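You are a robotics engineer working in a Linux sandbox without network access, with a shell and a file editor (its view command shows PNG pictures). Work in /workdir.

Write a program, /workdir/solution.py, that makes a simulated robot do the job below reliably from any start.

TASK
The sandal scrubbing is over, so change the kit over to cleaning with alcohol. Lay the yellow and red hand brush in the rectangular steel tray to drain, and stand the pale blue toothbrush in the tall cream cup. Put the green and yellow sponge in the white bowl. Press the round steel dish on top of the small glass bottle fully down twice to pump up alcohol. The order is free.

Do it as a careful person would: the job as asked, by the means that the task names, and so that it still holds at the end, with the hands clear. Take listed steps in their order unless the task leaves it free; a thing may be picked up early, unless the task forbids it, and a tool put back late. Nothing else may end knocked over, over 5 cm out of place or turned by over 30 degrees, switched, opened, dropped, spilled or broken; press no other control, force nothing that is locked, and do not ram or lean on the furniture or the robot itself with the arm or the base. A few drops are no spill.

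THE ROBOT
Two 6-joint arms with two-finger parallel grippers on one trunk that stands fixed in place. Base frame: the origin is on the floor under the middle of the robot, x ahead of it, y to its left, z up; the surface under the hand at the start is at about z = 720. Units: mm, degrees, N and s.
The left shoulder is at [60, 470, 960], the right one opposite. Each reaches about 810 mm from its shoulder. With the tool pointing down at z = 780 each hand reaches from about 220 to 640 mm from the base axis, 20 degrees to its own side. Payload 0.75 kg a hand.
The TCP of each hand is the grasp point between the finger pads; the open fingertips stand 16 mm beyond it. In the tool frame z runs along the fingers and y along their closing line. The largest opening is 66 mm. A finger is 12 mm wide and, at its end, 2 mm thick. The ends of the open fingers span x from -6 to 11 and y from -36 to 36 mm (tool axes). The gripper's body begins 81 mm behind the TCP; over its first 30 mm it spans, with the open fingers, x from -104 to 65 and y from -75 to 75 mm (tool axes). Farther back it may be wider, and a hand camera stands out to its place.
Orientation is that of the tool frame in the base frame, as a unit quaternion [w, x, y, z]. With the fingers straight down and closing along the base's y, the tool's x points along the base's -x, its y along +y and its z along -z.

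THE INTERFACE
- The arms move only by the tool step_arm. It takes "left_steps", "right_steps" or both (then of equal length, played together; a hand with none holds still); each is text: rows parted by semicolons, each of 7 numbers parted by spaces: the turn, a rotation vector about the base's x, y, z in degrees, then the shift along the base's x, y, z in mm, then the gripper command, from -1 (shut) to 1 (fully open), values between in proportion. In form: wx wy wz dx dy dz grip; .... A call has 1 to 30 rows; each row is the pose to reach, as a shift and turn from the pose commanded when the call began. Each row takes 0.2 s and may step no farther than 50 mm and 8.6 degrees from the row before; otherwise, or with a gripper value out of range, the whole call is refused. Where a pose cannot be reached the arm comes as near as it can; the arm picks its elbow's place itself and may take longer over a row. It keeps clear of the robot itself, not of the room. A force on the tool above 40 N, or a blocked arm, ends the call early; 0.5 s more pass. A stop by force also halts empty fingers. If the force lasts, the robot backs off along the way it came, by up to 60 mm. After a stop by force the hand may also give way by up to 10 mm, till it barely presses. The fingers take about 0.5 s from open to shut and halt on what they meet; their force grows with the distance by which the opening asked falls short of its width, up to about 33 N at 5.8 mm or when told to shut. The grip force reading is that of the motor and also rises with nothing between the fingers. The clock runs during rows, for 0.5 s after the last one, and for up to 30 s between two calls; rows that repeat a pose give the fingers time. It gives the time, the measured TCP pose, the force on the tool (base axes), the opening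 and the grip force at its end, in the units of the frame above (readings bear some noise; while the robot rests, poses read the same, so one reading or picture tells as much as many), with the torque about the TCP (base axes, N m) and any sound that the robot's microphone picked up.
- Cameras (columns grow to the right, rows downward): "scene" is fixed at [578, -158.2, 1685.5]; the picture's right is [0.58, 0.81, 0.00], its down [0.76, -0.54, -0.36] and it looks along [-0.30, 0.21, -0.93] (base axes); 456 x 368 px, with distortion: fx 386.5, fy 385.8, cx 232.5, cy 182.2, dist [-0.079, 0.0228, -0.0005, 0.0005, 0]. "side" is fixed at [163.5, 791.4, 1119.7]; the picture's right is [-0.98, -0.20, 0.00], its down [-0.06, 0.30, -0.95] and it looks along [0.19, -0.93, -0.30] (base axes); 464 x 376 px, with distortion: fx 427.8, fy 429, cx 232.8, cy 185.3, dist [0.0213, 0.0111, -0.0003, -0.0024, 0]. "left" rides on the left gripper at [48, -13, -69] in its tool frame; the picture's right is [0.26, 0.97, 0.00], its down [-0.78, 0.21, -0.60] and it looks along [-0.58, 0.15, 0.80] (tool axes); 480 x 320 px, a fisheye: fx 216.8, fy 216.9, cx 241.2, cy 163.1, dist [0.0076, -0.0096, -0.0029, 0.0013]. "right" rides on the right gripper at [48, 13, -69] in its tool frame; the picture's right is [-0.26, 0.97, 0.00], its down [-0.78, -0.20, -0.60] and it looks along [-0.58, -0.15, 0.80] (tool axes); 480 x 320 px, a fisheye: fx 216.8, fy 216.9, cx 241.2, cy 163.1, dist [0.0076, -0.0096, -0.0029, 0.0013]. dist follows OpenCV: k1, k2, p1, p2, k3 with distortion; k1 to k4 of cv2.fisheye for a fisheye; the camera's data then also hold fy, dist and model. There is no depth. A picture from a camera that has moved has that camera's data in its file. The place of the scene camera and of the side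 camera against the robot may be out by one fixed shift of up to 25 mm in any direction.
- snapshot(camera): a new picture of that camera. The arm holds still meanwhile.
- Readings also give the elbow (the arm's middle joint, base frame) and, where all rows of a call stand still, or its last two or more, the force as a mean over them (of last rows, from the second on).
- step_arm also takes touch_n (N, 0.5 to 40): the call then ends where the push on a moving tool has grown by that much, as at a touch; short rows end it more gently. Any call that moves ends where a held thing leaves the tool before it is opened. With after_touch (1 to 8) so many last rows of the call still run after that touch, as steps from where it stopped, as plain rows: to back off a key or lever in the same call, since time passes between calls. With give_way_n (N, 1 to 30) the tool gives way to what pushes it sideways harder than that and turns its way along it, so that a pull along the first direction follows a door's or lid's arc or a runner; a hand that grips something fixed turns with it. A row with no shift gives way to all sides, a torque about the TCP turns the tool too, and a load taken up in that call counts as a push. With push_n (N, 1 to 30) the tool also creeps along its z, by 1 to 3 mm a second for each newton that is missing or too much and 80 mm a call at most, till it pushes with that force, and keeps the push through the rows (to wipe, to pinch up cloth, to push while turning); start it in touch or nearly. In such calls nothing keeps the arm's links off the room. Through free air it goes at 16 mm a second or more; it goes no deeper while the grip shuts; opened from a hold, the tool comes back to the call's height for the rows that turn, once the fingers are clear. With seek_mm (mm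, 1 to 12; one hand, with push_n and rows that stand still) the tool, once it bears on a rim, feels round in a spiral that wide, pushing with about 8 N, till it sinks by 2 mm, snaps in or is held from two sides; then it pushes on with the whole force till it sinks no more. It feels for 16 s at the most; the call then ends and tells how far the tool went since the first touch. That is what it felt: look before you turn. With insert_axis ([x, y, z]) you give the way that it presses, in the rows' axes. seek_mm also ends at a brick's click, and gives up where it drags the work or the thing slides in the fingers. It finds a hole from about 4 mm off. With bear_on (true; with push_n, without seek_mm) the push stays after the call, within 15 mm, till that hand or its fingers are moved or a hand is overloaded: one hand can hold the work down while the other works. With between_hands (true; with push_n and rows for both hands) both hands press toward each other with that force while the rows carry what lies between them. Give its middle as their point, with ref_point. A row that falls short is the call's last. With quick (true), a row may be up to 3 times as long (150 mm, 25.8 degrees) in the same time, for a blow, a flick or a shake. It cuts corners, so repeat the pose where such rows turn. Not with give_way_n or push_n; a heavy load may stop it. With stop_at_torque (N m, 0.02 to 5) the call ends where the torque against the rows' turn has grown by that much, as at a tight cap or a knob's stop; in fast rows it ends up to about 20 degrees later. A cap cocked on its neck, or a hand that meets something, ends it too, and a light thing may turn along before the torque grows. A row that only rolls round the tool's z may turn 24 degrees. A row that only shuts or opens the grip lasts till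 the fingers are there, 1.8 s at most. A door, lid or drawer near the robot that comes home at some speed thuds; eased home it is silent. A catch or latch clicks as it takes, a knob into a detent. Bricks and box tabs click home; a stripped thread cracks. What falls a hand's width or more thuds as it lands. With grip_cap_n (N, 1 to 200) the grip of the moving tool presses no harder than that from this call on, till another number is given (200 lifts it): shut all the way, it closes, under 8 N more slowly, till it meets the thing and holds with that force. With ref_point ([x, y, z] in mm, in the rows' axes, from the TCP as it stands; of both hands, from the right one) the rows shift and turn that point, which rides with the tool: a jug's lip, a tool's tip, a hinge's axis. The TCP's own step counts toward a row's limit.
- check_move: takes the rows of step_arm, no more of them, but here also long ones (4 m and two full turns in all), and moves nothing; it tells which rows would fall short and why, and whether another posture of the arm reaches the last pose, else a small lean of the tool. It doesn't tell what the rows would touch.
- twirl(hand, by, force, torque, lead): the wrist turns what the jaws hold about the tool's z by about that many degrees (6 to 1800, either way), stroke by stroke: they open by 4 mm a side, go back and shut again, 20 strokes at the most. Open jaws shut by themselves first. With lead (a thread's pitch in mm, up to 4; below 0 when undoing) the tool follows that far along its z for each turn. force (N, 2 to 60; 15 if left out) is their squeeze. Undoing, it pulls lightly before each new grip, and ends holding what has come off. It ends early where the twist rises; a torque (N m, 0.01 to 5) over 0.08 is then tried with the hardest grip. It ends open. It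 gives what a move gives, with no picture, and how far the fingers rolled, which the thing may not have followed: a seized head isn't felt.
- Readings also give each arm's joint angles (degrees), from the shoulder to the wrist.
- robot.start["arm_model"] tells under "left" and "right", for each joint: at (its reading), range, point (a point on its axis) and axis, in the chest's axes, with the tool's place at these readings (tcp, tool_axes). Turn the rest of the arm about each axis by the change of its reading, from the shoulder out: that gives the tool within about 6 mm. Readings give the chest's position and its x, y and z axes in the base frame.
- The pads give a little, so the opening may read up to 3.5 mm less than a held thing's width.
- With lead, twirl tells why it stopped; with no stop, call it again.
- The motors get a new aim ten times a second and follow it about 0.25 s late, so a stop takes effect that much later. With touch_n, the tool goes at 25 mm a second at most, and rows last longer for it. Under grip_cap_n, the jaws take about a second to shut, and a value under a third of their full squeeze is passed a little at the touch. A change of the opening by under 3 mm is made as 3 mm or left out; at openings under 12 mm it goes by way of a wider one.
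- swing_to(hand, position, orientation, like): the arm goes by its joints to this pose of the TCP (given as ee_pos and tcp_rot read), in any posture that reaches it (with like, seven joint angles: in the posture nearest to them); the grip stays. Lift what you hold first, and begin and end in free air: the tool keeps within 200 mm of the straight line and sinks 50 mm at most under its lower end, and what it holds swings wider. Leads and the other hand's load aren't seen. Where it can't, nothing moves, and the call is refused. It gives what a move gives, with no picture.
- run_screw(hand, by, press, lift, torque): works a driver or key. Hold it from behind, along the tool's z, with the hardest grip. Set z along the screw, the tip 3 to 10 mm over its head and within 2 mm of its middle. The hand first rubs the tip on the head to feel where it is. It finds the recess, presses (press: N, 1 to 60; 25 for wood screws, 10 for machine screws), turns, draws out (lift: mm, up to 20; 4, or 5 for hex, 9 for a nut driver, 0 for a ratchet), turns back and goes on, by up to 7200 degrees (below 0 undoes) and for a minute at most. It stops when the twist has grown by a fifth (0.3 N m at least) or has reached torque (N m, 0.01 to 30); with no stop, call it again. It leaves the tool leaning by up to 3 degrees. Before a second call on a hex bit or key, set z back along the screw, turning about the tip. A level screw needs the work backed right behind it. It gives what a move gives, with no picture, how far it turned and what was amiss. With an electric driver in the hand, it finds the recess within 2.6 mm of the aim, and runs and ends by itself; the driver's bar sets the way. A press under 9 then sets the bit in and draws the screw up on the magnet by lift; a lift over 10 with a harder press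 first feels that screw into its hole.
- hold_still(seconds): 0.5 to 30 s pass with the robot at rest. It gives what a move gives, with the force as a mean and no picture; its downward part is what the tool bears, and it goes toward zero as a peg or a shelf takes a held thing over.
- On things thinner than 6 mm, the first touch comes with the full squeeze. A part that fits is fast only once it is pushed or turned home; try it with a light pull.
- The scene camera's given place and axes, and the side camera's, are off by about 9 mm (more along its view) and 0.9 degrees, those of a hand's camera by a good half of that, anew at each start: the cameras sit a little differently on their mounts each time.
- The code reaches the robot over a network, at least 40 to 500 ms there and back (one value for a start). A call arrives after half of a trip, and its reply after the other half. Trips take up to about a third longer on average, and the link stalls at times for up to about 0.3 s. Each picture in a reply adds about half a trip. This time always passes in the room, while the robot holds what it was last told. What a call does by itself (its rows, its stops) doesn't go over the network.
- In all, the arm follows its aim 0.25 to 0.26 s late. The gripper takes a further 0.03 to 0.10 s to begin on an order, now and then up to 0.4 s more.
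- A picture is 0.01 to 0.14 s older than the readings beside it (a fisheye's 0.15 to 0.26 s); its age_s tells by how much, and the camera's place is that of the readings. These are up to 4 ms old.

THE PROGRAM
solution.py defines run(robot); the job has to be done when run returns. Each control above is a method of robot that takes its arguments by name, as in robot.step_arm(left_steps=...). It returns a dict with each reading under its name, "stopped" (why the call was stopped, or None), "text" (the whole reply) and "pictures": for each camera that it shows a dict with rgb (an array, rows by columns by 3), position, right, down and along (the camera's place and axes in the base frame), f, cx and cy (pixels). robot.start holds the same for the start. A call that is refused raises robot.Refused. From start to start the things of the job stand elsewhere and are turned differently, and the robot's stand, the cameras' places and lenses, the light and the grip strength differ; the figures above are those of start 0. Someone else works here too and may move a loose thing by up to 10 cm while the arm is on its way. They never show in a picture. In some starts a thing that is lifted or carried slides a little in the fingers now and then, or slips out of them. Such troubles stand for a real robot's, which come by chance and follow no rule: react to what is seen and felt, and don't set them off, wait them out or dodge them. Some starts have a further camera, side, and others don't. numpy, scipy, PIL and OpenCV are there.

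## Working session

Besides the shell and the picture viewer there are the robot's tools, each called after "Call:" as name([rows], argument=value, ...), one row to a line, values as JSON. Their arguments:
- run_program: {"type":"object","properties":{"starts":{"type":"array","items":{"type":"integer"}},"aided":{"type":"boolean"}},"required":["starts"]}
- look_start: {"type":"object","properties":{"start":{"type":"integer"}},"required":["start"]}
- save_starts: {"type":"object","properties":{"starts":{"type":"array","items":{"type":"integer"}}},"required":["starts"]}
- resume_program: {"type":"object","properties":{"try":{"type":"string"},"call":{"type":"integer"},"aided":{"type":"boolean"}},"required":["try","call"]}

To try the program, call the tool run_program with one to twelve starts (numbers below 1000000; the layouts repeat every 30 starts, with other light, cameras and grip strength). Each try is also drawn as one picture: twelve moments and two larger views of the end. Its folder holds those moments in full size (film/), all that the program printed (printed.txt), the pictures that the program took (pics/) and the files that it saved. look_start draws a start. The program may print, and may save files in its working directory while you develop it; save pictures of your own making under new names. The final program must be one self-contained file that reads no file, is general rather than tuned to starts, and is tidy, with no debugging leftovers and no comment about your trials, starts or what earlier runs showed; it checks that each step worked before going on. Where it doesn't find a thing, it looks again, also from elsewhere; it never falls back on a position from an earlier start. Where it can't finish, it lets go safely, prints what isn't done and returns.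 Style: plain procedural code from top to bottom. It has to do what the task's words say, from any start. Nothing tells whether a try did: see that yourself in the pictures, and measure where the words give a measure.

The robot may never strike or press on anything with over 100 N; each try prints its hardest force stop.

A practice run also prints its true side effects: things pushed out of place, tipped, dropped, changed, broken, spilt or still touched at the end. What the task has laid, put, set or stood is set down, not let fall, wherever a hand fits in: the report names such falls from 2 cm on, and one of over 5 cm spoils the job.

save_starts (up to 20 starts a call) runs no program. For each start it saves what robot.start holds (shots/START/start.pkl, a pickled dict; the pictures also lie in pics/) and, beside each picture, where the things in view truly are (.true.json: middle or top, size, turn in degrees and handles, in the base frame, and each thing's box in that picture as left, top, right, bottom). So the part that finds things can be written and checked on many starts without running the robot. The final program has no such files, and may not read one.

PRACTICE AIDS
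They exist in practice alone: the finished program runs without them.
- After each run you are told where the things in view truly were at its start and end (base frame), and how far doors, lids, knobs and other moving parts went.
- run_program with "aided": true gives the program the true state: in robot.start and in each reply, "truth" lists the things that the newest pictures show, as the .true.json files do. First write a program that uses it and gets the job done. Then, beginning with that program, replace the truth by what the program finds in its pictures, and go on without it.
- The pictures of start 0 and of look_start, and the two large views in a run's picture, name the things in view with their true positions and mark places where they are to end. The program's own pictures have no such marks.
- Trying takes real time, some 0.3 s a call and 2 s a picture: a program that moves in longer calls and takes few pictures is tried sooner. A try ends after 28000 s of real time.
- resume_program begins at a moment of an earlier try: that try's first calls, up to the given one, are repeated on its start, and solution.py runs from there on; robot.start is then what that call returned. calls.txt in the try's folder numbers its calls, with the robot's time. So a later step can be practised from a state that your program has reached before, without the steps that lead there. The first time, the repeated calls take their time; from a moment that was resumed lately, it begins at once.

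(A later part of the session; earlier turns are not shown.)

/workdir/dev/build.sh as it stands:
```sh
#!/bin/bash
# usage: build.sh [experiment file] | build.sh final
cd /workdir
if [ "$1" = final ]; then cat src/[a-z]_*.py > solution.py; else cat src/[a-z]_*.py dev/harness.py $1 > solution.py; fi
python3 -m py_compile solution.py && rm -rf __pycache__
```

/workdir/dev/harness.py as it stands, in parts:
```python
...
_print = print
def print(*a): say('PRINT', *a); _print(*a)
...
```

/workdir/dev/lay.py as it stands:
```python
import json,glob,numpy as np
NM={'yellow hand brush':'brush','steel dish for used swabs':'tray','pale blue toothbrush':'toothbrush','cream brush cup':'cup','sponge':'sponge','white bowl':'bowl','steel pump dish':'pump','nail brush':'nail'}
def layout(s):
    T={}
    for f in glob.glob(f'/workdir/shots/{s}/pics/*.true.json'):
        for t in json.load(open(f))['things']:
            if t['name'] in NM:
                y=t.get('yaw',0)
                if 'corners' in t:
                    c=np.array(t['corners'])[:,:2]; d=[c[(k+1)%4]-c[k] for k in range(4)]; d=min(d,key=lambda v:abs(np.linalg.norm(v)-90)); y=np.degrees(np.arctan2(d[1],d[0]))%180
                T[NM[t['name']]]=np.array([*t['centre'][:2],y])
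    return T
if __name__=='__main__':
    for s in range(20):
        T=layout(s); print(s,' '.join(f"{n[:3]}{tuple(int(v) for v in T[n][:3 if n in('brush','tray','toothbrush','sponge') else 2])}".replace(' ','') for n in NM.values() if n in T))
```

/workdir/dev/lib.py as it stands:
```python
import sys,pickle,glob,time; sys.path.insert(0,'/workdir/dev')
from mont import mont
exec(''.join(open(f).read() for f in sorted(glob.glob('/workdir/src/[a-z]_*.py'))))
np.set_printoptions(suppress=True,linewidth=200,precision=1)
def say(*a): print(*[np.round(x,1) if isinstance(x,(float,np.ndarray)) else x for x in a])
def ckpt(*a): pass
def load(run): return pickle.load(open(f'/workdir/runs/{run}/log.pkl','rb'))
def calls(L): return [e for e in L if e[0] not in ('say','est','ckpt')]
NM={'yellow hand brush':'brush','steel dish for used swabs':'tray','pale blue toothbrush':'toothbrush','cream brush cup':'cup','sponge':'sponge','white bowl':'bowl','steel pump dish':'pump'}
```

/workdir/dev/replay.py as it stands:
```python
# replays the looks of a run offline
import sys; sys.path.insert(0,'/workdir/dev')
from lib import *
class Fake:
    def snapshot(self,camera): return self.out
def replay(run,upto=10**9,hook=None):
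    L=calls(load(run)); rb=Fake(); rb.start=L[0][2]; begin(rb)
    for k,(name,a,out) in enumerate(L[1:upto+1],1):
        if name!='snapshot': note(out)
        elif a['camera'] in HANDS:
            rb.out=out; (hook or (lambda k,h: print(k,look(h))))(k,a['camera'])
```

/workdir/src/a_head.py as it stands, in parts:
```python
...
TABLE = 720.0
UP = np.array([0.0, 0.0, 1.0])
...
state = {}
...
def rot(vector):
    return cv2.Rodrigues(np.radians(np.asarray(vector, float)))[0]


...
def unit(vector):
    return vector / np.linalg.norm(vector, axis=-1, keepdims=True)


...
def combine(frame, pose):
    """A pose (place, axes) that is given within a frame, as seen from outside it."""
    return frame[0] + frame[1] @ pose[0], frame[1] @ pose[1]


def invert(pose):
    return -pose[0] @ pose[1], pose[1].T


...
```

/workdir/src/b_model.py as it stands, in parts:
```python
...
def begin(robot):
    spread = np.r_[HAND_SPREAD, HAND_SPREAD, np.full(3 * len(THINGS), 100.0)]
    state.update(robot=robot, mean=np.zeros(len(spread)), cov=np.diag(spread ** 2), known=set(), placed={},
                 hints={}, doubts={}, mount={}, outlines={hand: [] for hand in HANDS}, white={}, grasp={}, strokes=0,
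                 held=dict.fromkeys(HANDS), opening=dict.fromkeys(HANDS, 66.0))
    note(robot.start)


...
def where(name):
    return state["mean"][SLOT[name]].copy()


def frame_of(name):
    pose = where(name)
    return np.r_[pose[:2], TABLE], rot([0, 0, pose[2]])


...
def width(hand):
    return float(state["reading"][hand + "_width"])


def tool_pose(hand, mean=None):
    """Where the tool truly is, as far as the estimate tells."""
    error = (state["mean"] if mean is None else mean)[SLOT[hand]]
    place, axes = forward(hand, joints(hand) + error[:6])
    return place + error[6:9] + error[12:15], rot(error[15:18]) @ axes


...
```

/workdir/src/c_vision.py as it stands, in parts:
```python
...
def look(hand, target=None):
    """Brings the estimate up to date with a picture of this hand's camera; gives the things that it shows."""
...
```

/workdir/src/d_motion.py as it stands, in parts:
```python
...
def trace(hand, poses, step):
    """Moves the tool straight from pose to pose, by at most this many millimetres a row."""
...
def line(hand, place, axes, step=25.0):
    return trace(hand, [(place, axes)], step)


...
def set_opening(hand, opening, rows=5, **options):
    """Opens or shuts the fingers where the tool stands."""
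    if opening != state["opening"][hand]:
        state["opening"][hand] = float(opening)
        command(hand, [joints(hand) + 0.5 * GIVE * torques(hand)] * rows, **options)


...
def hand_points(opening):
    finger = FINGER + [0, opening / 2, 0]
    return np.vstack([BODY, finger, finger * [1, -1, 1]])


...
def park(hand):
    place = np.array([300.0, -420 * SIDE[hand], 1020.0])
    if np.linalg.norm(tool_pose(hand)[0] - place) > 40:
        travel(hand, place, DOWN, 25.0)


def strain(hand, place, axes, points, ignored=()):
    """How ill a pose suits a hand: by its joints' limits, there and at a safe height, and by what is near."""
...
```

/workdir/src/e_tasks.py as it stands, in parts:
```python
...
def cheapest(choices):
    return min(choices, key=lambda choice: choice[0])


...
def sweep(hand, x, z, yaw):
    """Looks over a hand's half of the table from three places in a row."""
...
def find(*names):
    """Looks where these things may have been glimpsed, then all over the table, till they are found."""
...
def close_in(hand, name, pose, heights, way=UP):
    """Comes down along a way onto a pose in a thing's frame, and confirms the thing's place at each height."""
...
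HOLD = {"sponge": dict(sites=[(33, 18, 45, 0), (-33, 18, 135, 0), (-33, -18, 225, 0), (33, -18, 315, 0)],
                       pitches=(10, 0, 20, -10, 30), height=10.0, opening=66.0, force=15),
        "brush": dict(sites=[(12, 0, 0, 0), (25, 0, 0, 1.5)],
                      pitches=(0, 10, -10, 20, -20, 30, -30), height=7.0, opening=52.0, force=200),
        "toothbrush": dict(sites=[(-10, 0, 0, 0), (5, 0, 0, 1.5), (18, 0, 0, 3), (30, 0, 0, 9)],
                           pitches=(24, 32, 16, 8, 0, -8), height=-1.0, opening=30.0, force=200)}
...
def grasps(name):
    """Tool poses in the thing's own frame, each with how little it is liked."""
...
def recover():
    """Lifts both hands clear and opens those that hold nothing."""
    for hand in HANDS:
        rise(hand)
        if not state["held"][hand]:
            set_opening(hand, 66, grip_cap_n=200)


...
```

View /workdir/view/a.png

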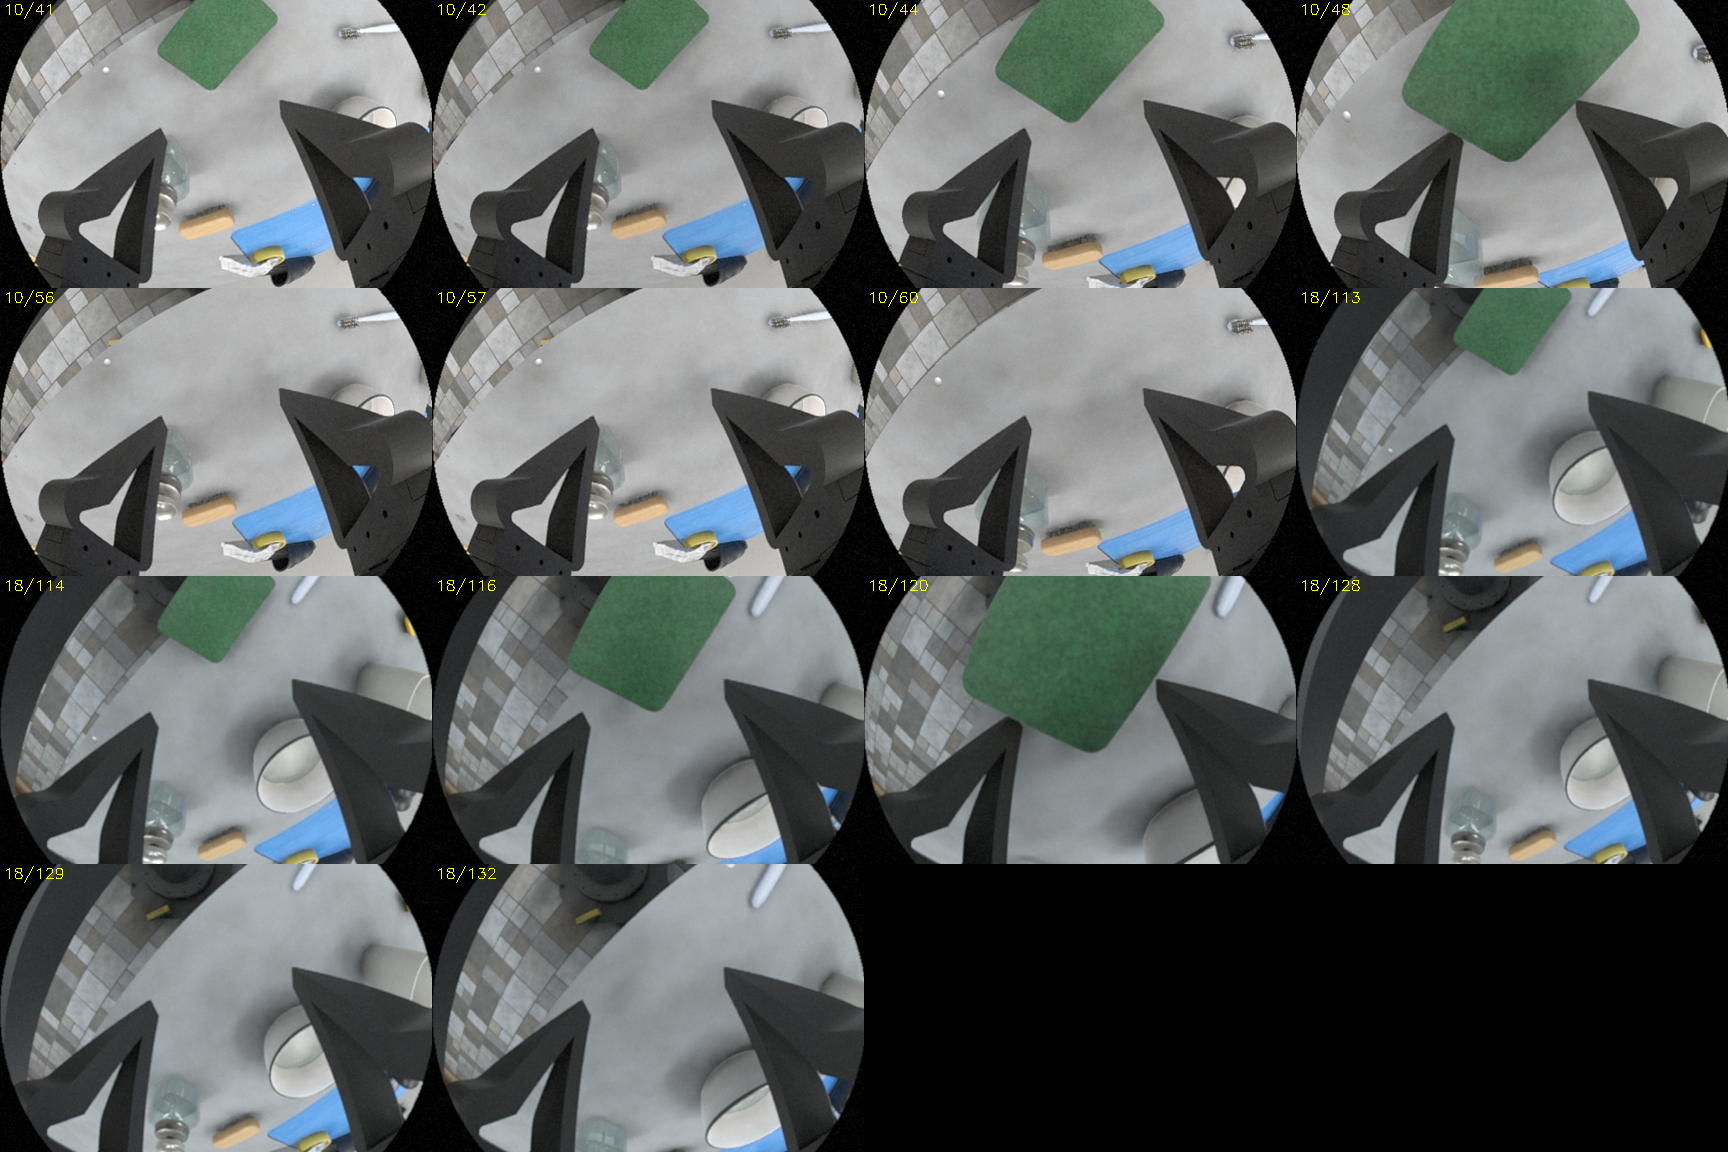

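```bash
cd /workdir && cat dev/exp5.py dev/exp6.py; ls runs | head -40; for r in runs/00[3-7]*; do echo == $r; head -c 900 $r/printed.txt; done; python3 - <<'EOF'
import pickle,glob,numpy as np
for f in sorted(glob.glob('/workdir/shots/*/start.pkl'))[:3]:
    import json,os
    for j in glob.glob(os.path.dirname(f)+'/pics/*scene*.true.json'):
        d=json.load(open(j)); d=d if isinstance(d,list) else list(d.values())[0]
        print([t for t in d if isinstance(t,dict) and t.get('name')=='sponge'])
EOF
```

```text
def experiment(robot):
    restore(robot, '009_start2', 154); h = 'left'
    p, A = tool_pose(h)
    for d in range(8, 66, 8):
        line(h, p - UP * d, A, 8)
        T = {t['name']: t for c in ('scene', 'left') for t in robot.snapshot(camera=c).get('truth', [])}
        _print(d, width(h), [(n[:10], T[n]['centre'], T[n].get('tilt'), T[n]['foot_top_z']) for n in T if 'cup' in n or 'tooth' in n])
def experiment(robot):
    restore(robot, '009_start1', 117); h = 'right'
    A0 = tool_pose(h)[1]; yaw = np.degrees(np.arctan2(A0[1, 0], A0[0, 0])) + 180
    F = (frame_of('bowl')[0] * [1, 1, 0], rot([0, 0, yaw]))
    def pose(x, y, z, pitch=0, roll=0, side=0):
        axes = rot([0, pitch, 0]) @ rot([-side * roll, 0, 0]) @ DOWN
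        return combine(F, (np.array([x, y, z]) - axes @ (TIP + [0, 33 * side, 0]), axes))
    def tell(tag):
        t = truth('sponge', h); b = truth('bowl', h)
        _print(tag, t['centre'], t['top_z'], b and b['centre'], width(h), np.round(((tool_pose(h)[0] + tool_pose(h)[1] @ TIP - F[0]) @ F[1]), 0))
    settle(h, *pose(0, 0, 800), 1.5)
    trace(h, [pose(0, 0, 775), pose(7, 0, 768), pose(-7, 0, 760), pose(0, 7, 753), pose(0, -7, 746), pose(0, 0, 738)], 3); tell('deep')
    line(h, *pose(0, 0, 749), 3); tell('up')
    state['held'][h] = None; set_opening(h, 66, grip_cap_n=200); tell('open')
    trace(h, [pose(0, 28, 749, 0, 0, 1), pose(0, 28, 749, 0, 20, 1)], 2.5); tell('rolled')
    trace(h, [pose(0, 36, 749, 0, 20, 1), pose(0, 30, 800, 0, 20, 1)], 3); tell('lifted')
    line(h, *pose(0, 0, 830), 10); tell('clear')
    set_opening(h, 10); line(h, *pose(0, 0, 752), 5); tell('poke')
    line(h, *pose(0, 0, 830), 10); tell('end')
002_start0
003_start1
003_start10
003_start11
003_start2
003_start4
003_start6
003_start7
003_start9
004_start0
005_start0
006_start0
007_start1
007_start2
007_start3
008_start0
008_start1
008_start3
009_start1
009_start2
009_start3
009_start4
010_start2
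011_start2
012_start1
013_start1
013_start2
013_start4
014_start5
014_start6
014_start7
015_start10
015_start11
015_start12
015_start13
015_start8
015_start9
016_start14
016_start15
016_start16
== runs/003_start1
left yellow hand brush 960 [[0.7, -0.6, 0.2], [-0.2, 0.6, -0.1]] 0.18
left yellow hand brush 860 [[-2.3, 2.0, -3.0], [-1.4, 0.5, -2.0]] 0.16
left steel dish for used swabs 960 [[0.9, 1.6, 3.7], [0.4, 1.4, 0.6]] 0.09
left steel dish for used swabs 860 [[-1.9, 2.8, -3.2], [0.1, -0.4, -0.1]] 0.15
left pale blue toothbrush 960 [[0.9, -1.2, -22.2], [1.1, -0.4, 1.3]] 0.21
left pale blue toothbrush 860 [[-0.7, 1.9, -11.1], [-0.7, 1.8, -5.1]] 0.11
left cream brush cup 960 [[-0.5, 2.0, -23.6], [2.2, -0.9, 19.3]] 0.73
left cream brush cup 860 [[-0.3, 0.1, 6.0], [0.4, -0.8, 6.8]] 0.18
right pale blue toothbrush 960 [[-0.1, 1.7, -2.1], [-0.3, -0.2, 0.6]] 0.1
right pale blue toothbrush 860 [[0.0, -2.9, -6.5], [-1.0, 0.1, -2.9]] 0.17
right sponge 960 [[-0.8, -0.7, 9.6], [-0.1, -0.9, -0.5]] 0.18
right sponge 860 [[-1.0, 0.1, -1.5], [-1.3, -0.0, -1.8]] 0.12
right white bowl 960 [[2.4, -0.4, -14.4], [1.4== runs/003_start10
left yellow hand brush 960 [[-0.4, -0.4, 0.7], [-0.3, 0.6, 0.5]] 0.15
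left yellow hand brush 860 [[-0.1, 0.5, -0.5], [-0.3, 0.9, -1.5]] 0.13
left steel dish for used swabs 960 [[0.9, 3.6, 2.3], [0.0, 2.2, 2.2]] 0.13
left steel dish for used swabs 860 [[-1.2, 0.4, -1.9], [-0.9, 1.3, -1.9]] 0.12
left pale blue toothbrush 960 [[-0.3, -2.3, -17.9], [-0.1, -1.9, 0.7]] 0.15
left pale blue toothbrush 860 [[0.1, 0.8, -4.1], [-1.0, 2.0, -2.2]] 0.16
left cream brush cup 960 [[-0.3, 4.4, 1.1], [-2.2, 2.2, 0.9]] 0.16
left cream brush cup 860 [[-0.6, 1.4, -1.5], [-2.9, 3.2, -5.5]] 0.2
right pale blue toothbrush 960 [[0.3, 2.1, -13.5], [0.1, 2.2, -9.8]] 0.21
right pale blue toothbrush 860 [[0.8, -2.0, -5.2], [-1.3, -1.0, -4.1]] 0.16
right sponge 960 [[1.4, -3.4, 3.7], [-1.8, -0.3, 3.1]] 0.18
right sponge 860 [[-1.1, -1.9, -2.5], [-0.7, -1.6, -2.2]] 0.17
right white bowl 960 [[1.1, 1.0, -19.5], [0.1, 1== runs/003_start11
left yellow hand brush 960 [[-1.3, -1.4, -1.8], [-0.8, -0.8, 1.7]] 0.13
left yellow hand brush 860 [[-0.5, -0.1, -0.7], [0.1, 0.7, -2.8]] 0.13
left steel dish for used swabs 960 [[-1.0, 2.0, 1.1], [-1.4, 1.8, 0.8]] 0.11
left steel dish for used swabs 860 [[-0.3, -1.7, -0.7], [-0.9, -0.2, -2.1]] 0.11
left pale blue toothbrush 960 [[-0.8, -2.0, 3.7], [-0.2, 0.4, -1.3]] 0.07
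left pale blue toothbrush 860 [[-0.3, 2.5, 5.0], [1.2, -3.3, 9.6]] 0.08
left cream brush cup 960 [[-0.7, -0.0, -19.2], [0.7, -0.7, -0.4]] 0.22
left cream brush cup 860 [[0.3, 2.7, -10.0], [1.9, 0.0, 0.5]] 0.19
right pale blue toothbrush 960 [[-1.7, 0.6, -10.5], [-0.3, -1.2, -11.6]] 0.19
right pale blue toothbrush 860 [[-0.9, -1.4, -1.8], [-1.3, -1.8, -3.9]] 0.28
right sponge 960 [[0.0, -2.4, 0.5], [0.4, -1.1, -0.1]] 0.11
right sponge 860 [[-1.4, -2.9, -3.0], [-0.8, -0.7, -2.0]] 0.11
right white bowl 960 [[1.4, -0.7, 3.1== runs/003_start2
left yellow hand brush 960 [[-0.3, 0.2, 0.0], [-1.2, 0.1, -0.4]] 0.09
left yellow hand brush 860 [[-0.4, -0.5, -1.5], [-0.2, -0.4, -2.0]] 0.15
left steel dish for used swabs 960 [[-0.4, 1.9, 0.1], [-0.7, 1.4, -0.1]] 0.17
left steel dish for used swabs 860 [[1.6, 0.4, -0.5], [-0.3, -0.9, -1.1]] 0.17
left pale blue toothbrush 960 [[0.4, -1.8, 0.8], [1.2, -1.1, -1.7]] 0.32
left pale blue toothbrush 860 [[-2.0, 4.0, -2.6], [2.0, -2.4, -0.9]] 0.09
left cream brush cup 960 [[0.3, -1.9, -16.5], [0.4, 1.3, 0.7]] 0.13
left cream brush cup 860 [[-3.0, 1.0, -3.5], [-0.7, -0.4, -1.1]] 0.12
right pale blue toothbrush 960 [[0.7, 3.7, -1.5], [-0.8, 2.0, -4.4]] 0.18
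right pale blue toothbrush 860 [[-1.1, -0.4, 6.1], [0.7, 2.6, 9.1]] 0.19
right sponge 960 [[-0.4, -0.7, 0.6], [-0.1, 0.1, -0.6]] 0.12
right sponge 860 [[-2.7, -0.6, -2.8], [0.1, -1.6, -2.1]] 0.18
right white bowl 960 [[0.6, 0.9, -17.8], [0.1== runs/003_start4
left yellow hand brush 960 [[-1.0, 1.3, -0.3], [-1.3, 1.4, -0.5]] 0.19
left yellow hand brush 860 [[0.3, -0.7, -1.6], [-0.3, 0.1, -2.8]] 0.1
left steel dish for used swabs 960 [[0.6, -0.5, 1.2], [0.3, 0.2, 0.5]] 0.17
left steel dish for used swabs 860 [[0.1, 0.2, -1.9], [-0.3, -0.1, -2.5]] 0.15
left pale blue toothbrush 960 [[0.1, -1.0, -19.7], [-0.1, -0.5, 0.7]] 0.17
left pale blue toothbrush 860 [[-0.0, 0.1, 6.2], [-1.0, 1.2, -4.1]] 0.25
left cream brush cup 960 [[0.3, 1.0, 0.4], [0.5, 1.4, 0.1]] 0.26
left cream brush cup 860 [[-2.6, 1.5, -10.5], [0.1, 0.8, -4.6]] 0.21
Traceback (most recent call last):
  File "solution.py", line 86, in run
    swing(h,park[h],DOWN)
left yellow hand brush 960 [[-0.3, -0.1, -5.8], [-0.3, -0.5, -6.6]] 0.1
left yellow hand brush 860 [[-1.7, 2.3, -2.3], [-0.3, -0.5, -0.8]] 0.17
left steel dish for used swabs 960 [[-0.6, 1.6, 1.4], [-1.8, 0.6, 0.6]] 0.14
left steel dish for used swabs 860 [[0.3, -0.2, -1.0], [0.1, 0.4, -1.5]] 0.14
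left pale blue toothbrush 960 [[-0.3, -1.3, 0.2], [-0.4, -1.7, 0.0]] 0.12
left pale blue toothbrush 860 [[-3.6, 2.6, -3.2], [-0.0, -0.5, -2.0]] 0.21
left cream brush cup 960 [[0.8, 0.1, -22.0], [0.9, -0.3, 0.9]] 0.12
left cream brush cup 860 [[-1.3, 1.3, -2.7], [-0.3, 1.0, -2.1]] 0.15
right pale blue toothbrush 960 [[-1.0, 1.5, -5.3], [0.3, -0.0, -6.2]] 0.23
right sponge 960 [[-1.6, -3.5, -0.2], [-1.8, -3.0, -0.3]] 0.16
right sponge 860 [[0.1, 0.6, -1.6], [-1.8, -0.9, -2.2]] 0.13
right white bowl 960 [[1.5, 0.4, 0.7], [1.3, 1.1, -0.7]] 0.21
right white bowl 860 [[-0.7, -2.8, -0.8], [1.0, 1.5, 6== runs/003_start7
left yellow hand brush 960 [[-0.3, 0.2, 0.2], [-0.4, 0.6, 0.1]] 0.22
left yellow hand brush 860 [[-1.8, 2.1, -3.3], [-1.7, 1.7, -4.0]] 0.13
left steel dish for used swabs 960 [[-2.2, 1.1, 0.8], [-0.2, 0.2, 0.4]] 0.12
left steel dish for used swabs 860 [[-3.9, 1.4, -4.0], [-0.6, -1.1, -0.8]] 0.27
left pale blue toothbrush 960 [[0.1, 1.0, -0.3], [-1.3, -0.3, -0.7]] 0.13
left pale blue toothbrush 860 [[-1.5, -0.7, 1.1], [-1.4, 3.5, -4.6]] 0.14
left cream brush cup 960 [[1.2, 1.5, -15.7], [0.2, -0.4, -0.2]] 0.09
left cream brush cup 860 [[-1.5, 0.6, 0.5], [-2.3, 0.6, -2.8]] 0.22
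right pale blue toothbrush 960 [[-0.9, 1.2, -2.0], [-0.6, 2.4, 1.6]] 0.3
right pale blue toothbrush 860 [[-0.6, 0.5, 7.4], [0.6, 1.1, 12.3]] 0.26
right sponge 960 [[0.6, -1.8, -0.7], [-0.9, -1.2, -0.4]] 0.2
right sponge 860 [[-0.6, -0.1, -2.2], [-0.1, -0.4, -1.9]] 0.17
right white bowl 960 [[2.7, -1.3, -18.8], [0.7, == runs/003_start9
left yellow hand brush 960 [[-0.5, -0.6, 0.4], [0.9, 1.1, 0.4]] 0.13
left yellow hand brush 860 [[-0.3, -0.9, -0.3], [-0.2, -0.7, -1.0]] 0.12
left steel dish for used swabs 960 [[-0.7, 2.4, 0.7], [-1.2, 1.1, 0.2]] 0.1
left steel dish for used swabs 860 [[-0.2, -0.4, -1.7], [-1.8, 0.3, -2.0]] 0.18
left pale blue toothbrush 960 [[0.4, 0.0, -20.7], [-0.4, -1.0, -1.9]] 0.12
left pale blue toothbrush 860 [[-1.4, 2.3, -1.7], [0.3, -0.4, 0.5]] 0.18
left cream brush cup 960 [[0.6, 0.3, 4.4], [1.2, 1.1, -2.4]] 0.13
left cream brush cup 860 [[0.2, -0.3, -0.6], [-3.0, 1.0, -5.3]] 0.15
right pale blue toothbrush 960 [[0.5, 1.1, -0.6], [-0.4, 1.0, -0.1]] 0.2
right pale blue toothbrush 860 [[-0.0, -1.4, -1.9], [-0.8, -0.9, -3.1]] 0.06
right sponge 960 [[-1.4, -1.5, 1.3], [-0.7, -0.6, 0.5]] 0.1
right sponge 860 [[0.1, 0.1, -0.5], [-1.5, -1.8, -3.2]] 0.14
right white bowl 960 [[1.2, -2.1, -25.3], [0.7, == runs/004_start0
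== runs/005_start0
== runs/006_start0
== runs/007_start1
== runs/007_start2
== runs/007_start3Traceback (most recent call last):
  File "<stdin>", line 6, in <module>
TypeError: 'float' object is not iterable
```

```bash
cd /workdir && cat > dev/exp8.py <<'EOF'
def sp():
    for t in state['reading'].get('truth', []):
        if t['name'] == 'sponge': return np.array(t['centre']), np.array(t['corners'])
def inhand(h):
    c, K = sp(); p, A = tool_pose(h)
    n = unit(np.cross(K[2] - K[0], K[3] - K[1])) @ A
    return (c - p) @ A, n * np.sign(n[2])
def cycle(h, opening, cap, height, flip, home):
    state['known'].add('sponge'); look(h)
    HOLD['sponge']['height'] = height; pts = hand_points(66)
    _, g = cheapest((c + strain(h, *combine(frame_of('sponge'), g), pts, ('sponge',)) + 100 * ((invert(g)[0][0] > 0) != flip), g) for c, g in grasps('sponge'))
    close_in(h, 'sponge', g, (40, 0))
    set_opening(h, opening, 8 if opening else 22, grip_cap_n=cap)
    p, A = tool_pose(h); w = width(h); c0, n0 = inhand(h)
    ang = lambda n: np.degrees(np.arccos(min(1, n @ n0)))
    line(h, p + UP * 125, A); c1, n1 = inhand(h)
    out = unit((p - sp()[0]) * [1, 1, 0])
    line(h, p + UP * 125 + [40, 0, 0], rot(np.cross(out, UP) * 30) @ A); line(h, p + UP * 125, A); c2, n2 = inhand(h); w1 = width(h); f = state['reading'][h + '_grasp_force']
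    q, B = combine((np.r_[home[:2], TABLE + 3], frame_of('sponge')[1]), g)
    if ang(n2) > 20: q = q + UP * 8
    trace(h, [(q + UP * 60, B), (q, B)], 14); s0 = sp()[0]; set_opening(h, 66, 7, grip_cap_n=200); s1 = sp()[0]
    line(h, q - 100 * B[:, 2], B, 16); s2 = sp()[0]
    _print(f'R {opening} {cap} {height} {int(c0[0] > 0)}: w {w} {w1} f {f} turn {ang(n1):.0f} {ang(n2):.0f} shift {np.linalg.norm(c2 - c0):.0f} pop {np.linalg.norm(s1 - s0):.0f}', 'STUCK' if s2[2] > 742 else '')
    return 730 < s2[2] <= 742
def experiment(robot):
    begin(robot); h = 'right'; look('left'); park('left'); sweep('right', 320, 1000, 0); find('sponge', 'bowl')
    home = np.array([max(where('sponge')[0], 310), where('sponge')[1]])
    for flip in (True, False) * 2:
      for v in ((36, 200, 10), (29, 200, 10), (22, 200, 10), (36, 200, 4), (29, 200, 4), (22, 200, 4), (0, 4, 4)):
        try:
            if not cycle(h, *v, flip, home): return
        except Trouble as t: _print(v, t); recover(); find('sponge')
EOF
dev/build.sh dev/exp8.py
```

```text
(no output)
```

Call:
run_program(starts=[18,10,14,8], aided=true)

```text
start 18: the program ran to its end; ended at 225 s after 116 calls; force stops 0; side effects: sponge is still touched; picture: runs/019_start18/film.png
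truly, at the start (base frame, mm): yellow hand brush middle [405.0, 224.0, 732.0], turned -91.0 degrees; steel dish for used swabs middle [298.0, 316.0, 729.0], turned 55.0 degrees; pale blue toothbrush middle [265.0, 75.0, 727.0], turned 106.0 degrees; cream brush cup middle [437.0, 39.0, 768.0], turned -93.0 degrees; sponge middle [284.0, -93.0, 736.0]; white bowl middle [432.0, -112.0, 750.0], turned -164.0 degrees; steel pump dish middle [380.0, -290.0, 815.0], slid to -0.0 (shut 0.0, open 6.0); steel pump collar middle [380.0, -290.0, 768.0], turned -90.0 degrees; glass pump bottle middle [380.0, -290.0, 760.0], turned -90.0 degrees; nail brush middle [520.0, -300.0, 737.0], turned -90.0 degrees
truly, at the end (base frame, mm): yellow hand brush middle [405.0, 224.0, 732.0], turned -91.0 degrees; steel dish for used swabs middle [298.0, 316.0, 729.0], turned 55.0 degrees; pale blue toothbrush middle [265.0, 75.0, 727.0], turned 106.0 degrees; cream brush cup middle [437.0, 39.0, 768.0], turned -93.0 degrees; sponge middle [227.0, -81.0, 63.0]; white bowl middle [432.0, -112.0, 750.0], turned -164.0 degrees; steel pump dish middle [380.0, -290.0, 815.0], slid to -0.0 (shut 0.0, open 6.0); steel pump collar middle [380.0, -290.0, 768.0], turned -90.0 degrees; glass pump bottle middle [380.0, -290.0, 760.0], turned -90.0 degrees; nail brush middle [520.0, -300.0, 737.0], turned -90.0 degrees; black right sandal middle [716.0, 59.0, 760.0], turned 136.0 degrees
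truly, parts that move: steel pump dish slides from 0 (shut) to 6 (open) mm: -0 at the start, -0 to -0 on the way, -0 at the end
R 36 200 10 1: w 35.4 35.4 f 3.3 turn 2 2 shift 1 pop 3 
R 29 200 10 1: w 28.6 28.6 f 4.3 turn 2 2 shift 2 pop 4 
R 22 200 10 1: w 21.6 21.6 f 6.5 turn 4 14 shift 3 pop 5 
R 36 200 4 1: w 34.9 34.9 f 2.6 turn 4 4 shift 2 pop 2 
R 29 200 4 1: w 27.4 27.3 f 3.9 turn 38 38 shift 5 pop 10 
R 22 200 4 1: w 24.4 21.1 f 5.5 turn 1 8 shift 3 pop 6 
R 0 4 4 1: w 33.9 0.0 f 0.0 turn 41 42 shift 128 pop 692

start 10: the program ran to its end; ended at 780 s after 414 calls; force stops 0; side effects: none; picture: runs/019_start10/film.png
truly, at the start (base frame, mm): yellow hand brush middle [261.0, 106.0, 732.0], turned 86.0 degrees; steel dish for used swabs middle [316.0, 250.0, 729.0], turned -179.0 degrees; pale blue toothbrush middle [326.0, 5.0, 727.0], turned -94.0 degrees; cream brush cup middle [463.0, 174.0, 768.0], turned -136.0 degrees; sponge middle [283.0, -219.0, 736.0]; white bowl middle [452.0, -87.0, 750.0], turned -95.0 degrees; steel pump dish middle [380.0, -340.0, 815.0], slid to -0.0 (shut 0.0, open 6.0); steel pump collar middle [380.0, -340.0, 768.0], turned -90.0 degrees; glass pump bottle middle [380.0, -340.0, 760.0], turned -90.0 degrees; nail brush middle [520.0, -350.0, 737.0], turned -90.0 degrees
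truly, at the end (base frame, mm): yellow hand brush middle [261.0, 106.0, 732.0], turned 86.0 degrees; steel dish for used swabs middle [316.0, 250.0, 729.0], turned -179.0 degrees; pale blue toothbrush middle [326.0, 5.0, 727.0], turned -94.0 degrees; cream brush cup middle [463.0, 174.0, 768.0], turned -136.0 degrees; sponge middle [303.0, -220.0, 736.0]; white bowl middle [452.0, -87.0, 750.0], turned -95.0 degrees; steel pump dish middle [380.0, -340.0, 815.0], slid to -0.0 (shut 0.0, open 6.0); steel pump collar middle [380.0, -340.0, 768.0], turned -90.0 degrees; glass pump bottle middle [380.0, -340.0, 760.0], turned -90.0 degrees; nail brush middle [520.0, -350.0, 737.0], turned -90.0 degrees
truly, parts that move: steel pump dish slides from 0 (shut) to 6 (open) mm: -0 at the start, -0 to -0 on the way, -0 at the end
R 36 200 10 1: w 35.5 35.5 f 3.3 turn 13 13 shift 5 pop 4 
(29, 200, 10) the sponge has moved
R 22 200 10 1: w 22.4 22.0 f 3.5 turn 13 17 shift 6 pop 13 
R 36 200 4 1: w 35.5 35.5 f 2.4 turn 1 1 shift 2 pop 5 
R 29 200 4 1: w 27.9 27.7 f 3.9 turn 2 2 shift 2 pop 5 
R 22 200 4 1: w 21.5 20.9 f 3.4 turn 17 16 shift 8 pop 2 
R 0 4 4 1: w 23.4 23.4 f 2.8 turn 7 7 shift 6 pop 1 
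R 36 200 10 0: w 35.5 35.5 f 3.8 turn 14 14 shift 6 pop 2 
R 29 200 10 0: w 28.1 28.1 f 5.1 turn 7 8 shift 5 pop 4 
R 22 200 10 0: w 24.5 22.8 f 6.3 turn 6 6 shift 4 pop 4 
R 36 200 4 0: w 35.1 35.0 f 3.2 turn 9 8 shift 5 pop 2 
R 29 200 4 0: w 28.3 28.3 f 4.8 turn 15 15 shift 5 pop 3 
R 22 200 4 0: w 24.7 22.0 f 6.7 turn 7 6 shift 4 pop 4 
R 0 4 4 0: w 40.7 39.7 f 2.6 turn 6 6 shift 4 pop 2 
R 36 200 10 1: w 35.0 35.0 f 2.7 turn 6 6 shift 3 pop 1 
R 29 200 10 1: w 27.9 27.7 f 4.8 turn 1 2 shift 4 pop 4 
R 22 200 10 1: w 21.9 21.3 f 4.0 turn 16 16 shift 12 pop 2 
R 36 200 4 1: w 35.7 35.7 f 3.3 turn 6 19 shift 2 pop 4 
R 29 200 4 1: w 27.9 27.9 f 4.5 turn 28 27 shift 3 pop 8 
R 22 200 4 1: w 21.5 21.5 f 6.0 turn 3 3 shift 3 pop 4 
R 0 4 4 1: w 32.3 21.1 f 2.7 turn 33 33 shift 17 pop 7 
R 36 200 10 0: w 35.3 35.1 f 3.3 turn 7 7 shift 5 pop 3 
R 29 200 10 0: w 28.7 28.7 f 4.3 turn 7 7 shift 5 pop 3 
R 22 200 10 0: w 20.5 20.5 f 7.2 turn 7 7 shift 6 pop 4 
R 36 200 4 0: w 35.3 35.3 f 3.4 turn 21 21 shift 4 pop 10 
R 29 200 4 0: w 28.3 28.3 f 4.9 turn 7 7 shift 4 pop 3 
R 22 200 4 0: w 16.3 22.6 f 6.4 turn 8 13 shift 5 pop 3 
R 0 4 4 0: w 44.8 41.8 f 3.0 turn 14 13 shift 3 pop 6

start 14: the program ran to its end; ended at 521 s after 274 calls; force stops 0; side effects: none; picture: runs/019_start14/film.png
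truly, at the start (base frame, mm): yellow hand brush middle [340.0, 130.0, 732.0], turned 0.0 degrees; steel dish for used swabs middle [357.0, 244.0, 729.0], turned 145.0 degrees; pale blue toothbrush middle [329.0, 29.0, 727.0], turned -46.0 degrees; cream brush cup middle [516.0, 156.0, 768.0], turned -123.0 degrees; sponge middle [329.0, -178.0, 736.0]; white bowl middle [504.0, -45.0, 750.0], turned -92.0 degrees; steel pump dish middle [380.0, -290.0, 815.0], slid to -0.0 (shut 0.0, open 6.0); steel pump collar middle [380.0, -290.0, 768.0], turned -90.0 degrees; glass pump bottle middle [380.0, -290.0, 760.0], turned -90.0 degrees; nail brush middle [520.0, -300.0, 737.0], turned -90.0 degrees
truly, at the end (base frame, mm): yellow hand brush middle [340.0, 130.0, 732.0], turned 0.0 degrees; steel dish for used swabs middle [357.0, 244.0, 729.0], turned 145.0 degrees; pale blue toothbrush middle [329.0, 29.0, 727.0], turned -46.0 degrees; cream brush cup middle [516.0, 156.0, 768.0], turned -123.0 degrees; sponge middle [391.0, -151.0, 753.0]; white bowl middle [504.0, -45.0, 750.0], turned -92.0 degrees; steel pump dish middle [380.0, -290.0, 815.0], slid to -0.0 (shut 0.0, open 6.0); steel pump collar middle [380.0, -290.0, 768.0], turned -90.0 degrees; glass pump bottle middle [380.0, -290.0, 760.0], turned -90.0 degrees; nail brush middle [520.0, -300.0, 737.0], turned -90.0 degrees; black right sandal middle [716.0, 59.0, 760.0], turned 136.0 degrees
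truly, parts that move: steel pump dish slides from 0 (shut) to 6 (open) mm: -0 at the start, -0 to -0 on the way, -0 at the end
R 36 200 10 1: w 37.0 37.0 f 2.6 turn 3 4 shift 2 pop 5 
R 29 200 10 1: w 30.0 30.0 f 4.3 turn 3 3 shift 2 pop 3 
R 22 200 10 1: w 23.5 23.5 f 5.5 turn 9 9 shift 3 pop 3 
R 36 200 4 1: w 36.8 36.8 f 2.4 turn 2 2 shift 2 pop 4 
R 29 200 4 1: w 30.0 30.0 f 3.9 turn 26 26 shift 3 pop 15 
R 22 200 4 1: w 22.2 22.2 f 4.4 turn 4 4 shift 3 pop 3 
R 0 4 4 1: w 30.2 30.0 f 2.9 turn 15 15 shift 4 pop 3 
R 36 200 10 0: w 37.0 36.8 f 3.0 turn 5 5 shift 5 pop 3 
R 29 200 10 0: w 30.0 30.0 f 4.5 turn 7 7 shift 6 pop 3 
R 22 200 10 0: w 23.5 23.5 f 5.9 turn 16 16 shift 5 pop 4 
R 36 200 4 0: w 37.0 37.0 f 2.4 turn 11 12 shift 5 pop 2 
R 29 200 4 0: w 30.2 30.2 f 4.8 turn 8 8 shift 4 pop 1 
R 22 200 4 0: w 23.8 23.8 f 5.9 turn 7 15 shift 4 pop 2 
R 0 4 4 0: w 41.0 36.8 f 3.0 turn 17 7 shift 4 pop 2 
R 36 200 10 1: w 36.5 36.5 f 2.7 turn 6 12 shift 2 pop 2 
R 29 200 10 1: w 29.8 29.5 f 2.9 turn 11 11 shift 4 pop 3 
R 22 200 10 1: w 24.2 22.5 f 4.6 turn 10 10 shift 5 pop 4 
R 36 200 4 1: w 36.5 36.0 f 0.1 turn 31 31 shift 123 pop 7 STUCK

start 8: the program ran to its end; ended at 858 s after 418 calls; force stops 0; side effects: none; picture: runs/019_start8/film.png
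truly, at the start (base frame, mm): yellow hand brush middle [335.0, 189.0, 732.0], turned 20.0 degrees; steel dish for used swabs middle [328.0, 327.0, 729.0], turned 51.0 degrees; pale blue toothbrush middle [357.0, -11.0, 727.0], turned 172.0 degrees; cream brush cup middle [499.0, 133.0, 768.0], turned 131.0 degrees; sponge middle [296.0, -102.0, 736.0]; white bowl middle [507.0, -150.0, 750.0], turned -93.0 degrees; steel pump dish middle [380.0, -290.0, 815.0], slid to -0.0 (shut 0.0, open 6.0); steel pump collar middle [380.0, -290.0, 768.0], turned -90.0 degrees; glass pump bottle middle [380.0, -290.0, 760.0], turned -90.0 degrees; nail brush middle [520.0, -300.0, 737.0], turned -90.0 degrees
truly, at the end (base frame, mm): yellow hand brush middle [335.0, 189.0, 732.0], turned 20.0 degrees; steel dish for used swabs middle [328.0, 327.0, 729.0], turned 51.0 degrees; pale blue toothbrush middle [357.0, -11.0, 727.0], turned 172.0 degrees; cream brush cup middle [499.0, 133.0, 768.0], turned 131.0 degrees; sponge middle [310.0, -101.0, 736.0]; white bowl middle [507.0, -150.0, 750.0], turned -93.0 degrees; steel pump dish middle [380.0, -290.0, 815.0], slid to -0.0 (shut 0.0, open 6.0); steel pump collar middle [380.0, -290.0, 768.0], turned -90.0 degrees; glass pump bottle middle [380.0, -290.0, 760.0], turned -90.0 degrees; nail brush middle [520.0, -300.0, 737.0], turned -90.0 degrees; black right sandal middle [716.0, 59.0, 760.0], turned 136.0 degrees
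truly, parts that move: steel pump dish slides from 0 (shut) to 6 (open) mm: -0 at the start, -0 to -0 on the way, -0 at the end
R 36 200 10 1: w 35.6 35.6 f 3.6 turn 24 25 shift 3 pop 12 
R 29 200 10 1: w 29.4 30.4 f 4.0 turn 5 5 shift 3 pop 3 
R 22 200 10 1: w 24.2 23.2 f 6.2 turn 2 2 shift 2 pop 5 
R 36 200 4 1: w 35.6 35.6 f 2.8 turn 5 6 shift 2 pop 7 
R 29 200 4 1: w 30.4 30.4 f 3.9 turn 4 4 shift 3 pop 5 
R 22 200 4 1: w 21.4 21.4 f 6.8 turn 1 1 shift 1 pop 4 
R 0 4 4 1: w 28.2 21.7 f 3.1 turn 14 14 shift 4 pop 3 
R 36 200 10 0: w 36.0 36.0 f 3.0 turn 7 7 shift 4 pop 3 
R 29 200 10 0: w 29.8 29.4 f 3.9 turn 6 3 shift 4 pop 3 
R 22 200 10 0: w 23.2 23.2 f 5.6 turn 6 6 shift 2 pop 5 
R 36 200 4 0: w 36.0 36.0 f 2.8 turn 9 9 shift 4 pop 4 
R 29 200 4 0: w 30.7 29.4 f 4.6 turn 7 7 shift 4 pop 2 
R 22 200 4 0: w 23.2 23.2 f 6.2 turn 6 7 shift 4 pop 4 
R 0 4 4 0: w 40.3 38.4 f 3.1 turn 16 16 shift 2 pop 2 
R 36 200 10 1: w 35.6 35.6 f 2.4 turn 14 14 shift 3 pop 5 
R 29 200 10 1: w 30.1 29.8 f 3.4 turn 4 5 shift 2 pop 6 
R 22 200 10 1: w 23.9 22.0 f 3.0 turn 30 29 shift 4 pop 10 
R 36 200 4 1: w 35.6 35.6 f 3.0 turn 1 1 shift 2 pop 4 
R 29 200 4 1: w 30.4 30.4 f 4.4 turn 14 14 shift 2 pop 7 
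R 22 200 4 1: w 23.9 23.2 f 5.5 turn 12 12 shift 3 pop 6 
R 0 4 4 1: w 38.4 38.4 f 2.5 turn 13 14 shift 2 pop 5 
R 36 200 10 0: w 36.3 36.0 f 2.7 turn 7 15 shift 4 pop 5 
R 29 200 10 0: w 29.4 29.4 f 4.9 turn 6 7 shift 4 pop 2 
R 22 200 10 0: w 21.7 21.7 f 6.8 turn 5 5 shift 4 pop 4 
R 36 200 4 0: w 36.6 36.6 f 2.8 turn 15 15 shift 5 pop 4 
R 29 200 4 0: w 30.4 30.4 f 4.2 turn 7 7 shift 4 pop 3 
R 22 200 4 0: w 24.2 23.6 f 6.2 turn 7 6 shift 3 pop 5 
R 0 4 4 0: w 41.2 38.1 f 2.1 turn 12 9 shift 3 pop 5
```

```bash
cd /workdir && cat dev/plan.py dev/cover.py; python3 - <<'EOF'
import sys,glob; sys.path.insert(0,'/workdir/dev')
from lib import *
idle=[]; hold=[]
for run in sorted(glob.glob('runs/01[4569]*')):
    C=calls(load(run[5:]))
    for n,a,o in C:
        if n=='step_arm':
            h='left' if 'left_steps' in a else 'right'; g=33*(1+float(a[h+'_steps'].split()[-1]))
            if '019' in run and 28<g<30: hold.append(o[h+'_grasp_force'])
            elif '019' not in run and 25<g<60: idle.append((o[h+'_grasp_force'],o[h+'_width']-g))
idle=np.array(idle); print(len(idle),np.sort(idle[:,0])[-12:],np.percentile(idle[:,1],[0,5,50,95,100])); print(len(hold),np.sort(hold)[:20])
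EOF
```

```text
import sys; sys.path.insert(0,'/workdir/dev')
from replay import *
from lay import layout
rb=Fake(); rb.start=pickle.load(open('/workdir/shots/0/start.pkl','rb'))
def setup(s,rng=None,moved=None):
    begin(rb); T=layout(s)
    for n in THINGS:
        state['mean'][SLOT[n]]=T[n]; state['known'].add(n)
if __name__=='__main__':
    say=lambda *a:None
    import lib; lib.say=say
    for s in range(int(sys.argv[1]),int(sys.argv[2])):
        setup(s); out=[]
        for n in ('sponge','brush','toothbrush'):
            t=time.time()
            try:
                h,g=best_grasp(n); c,r,w=best_rest(h,n,g); p,A=combine(combine(frame_of(GOAL[n]),r),g)
                c0=strain(h,*combine(frame_of(n),g),hand_points(HOLD[n]['opening']),(n,))
                tip=g[0]+g[1]@TIP; yaw=[q[2] for q in HOLD[n]['sites'] if abs(q[0]-tip[0])+abs(q[1]-tip[1])<1][0]; G=rot([0,0,-yaw])@g[1]
                pitch=np.degrees(np.arcsin(G[0,2])); roll=np.degrees(np.arcsin(G[2,1]))
                out.append(f"{n[:3]} {h[0]} {c0:.0f}+{c:.0f} x{tip[0]:.0f} f{int(G[0,0]>0)} p{-pitch:.0f} r{roll:.0f} t{np.degrees(np.arccos(r[1][2,2])):.0f} g{distance_to(GOAL[n],p+hand_points(HOLD[n]['opening'])@A.T).min():.0f} ({time.time()-t:.0f}s)")
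                state['placed'][n]=combine(frame_of(GOAL[n]),r)
            except Exception as e: out.append(repr(e))
            state['known'].discard(n)
        print(s,' | '.join(out))
import sys; sys.path.insert(0,'/workdir/dev')
from dbg import *
np.set_printoptions(precision=3)
def measures(view,goal):
    origin,frame=frame_of(goal); L,B,_,H=BULK[goal]
    rim=rounded(*BULK[goal][:3],2.0)[0]
    pts=np.array([np.c_[rim*s,np.full(len(rim),H)] for s in np.arange(0.3,0.86,0.05)])
    px=project(view['picture'],camera_pose(view['hand']),origin+pts@frame.T)
    if sample(view['free'],px).mean()<.95: return None
    c={k:sample(v,px) for k,v in view['channels'].items()}
    if goal=='tray': return [np.mean(c['warm']>t) for t in (.2,.3)]
    if goal=='cup': return [np.mean(c['warm']<-t) for t in (0,.015,.03,.045)]
    l=c['light']/np.median(c['light']); d=np.abs(np.roll(l,2,1)-2*l+np.roll(l,-2,1))
    return [np.mean(c['green']>.08)]+[np.mean(d>t) for t in (.03,.05,.08)]+[np.median(d.max(1)[-6:])]
for run in sys.argv[1:]:
    for k,h,e,out in states(run):
        keep={q:state[q] for q in('mean','cov','known')}
        state.update({q:copy.deepcopy(v) for q,v in e.items() if q in('mean','cov','known')})
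        lens=camera_pose(h)[0]; v=None
        for g in CONTENT:
            if g in e['known'] and np.linalg.norm(lens[:2]-where(g)[:2])<0.5*(lens[2]-TABLE) and 200<lens[2]-TABLE<420:
                v=v or take_view(h); m=measures(v,g)
                full=CONTENT[g] in e.get('placed',e.get('stowed',()))
                if m: print(g,'FULL ' if full else 'empty',run,k,np.round(m,3),round(np.linalg.norm(lens[:2]-where(g)[:2])/(lens[2]-TABLE),2))
        state.update(keep)
453 [0.3 0.3 0.3 0.6 0.6 0.6 0.7 0.7 0.8 1.6 1.7 2.4] [-1.  -0.4 -0.   0.3  0.5]
110 [2.9 3.  3.1 3.2 3.2 3.2 3.3 3.4 3.5 3.5 3.5 3.6 3.6 3.7 3.7 3.7 3.7 3.7 3.7 3.7]
```

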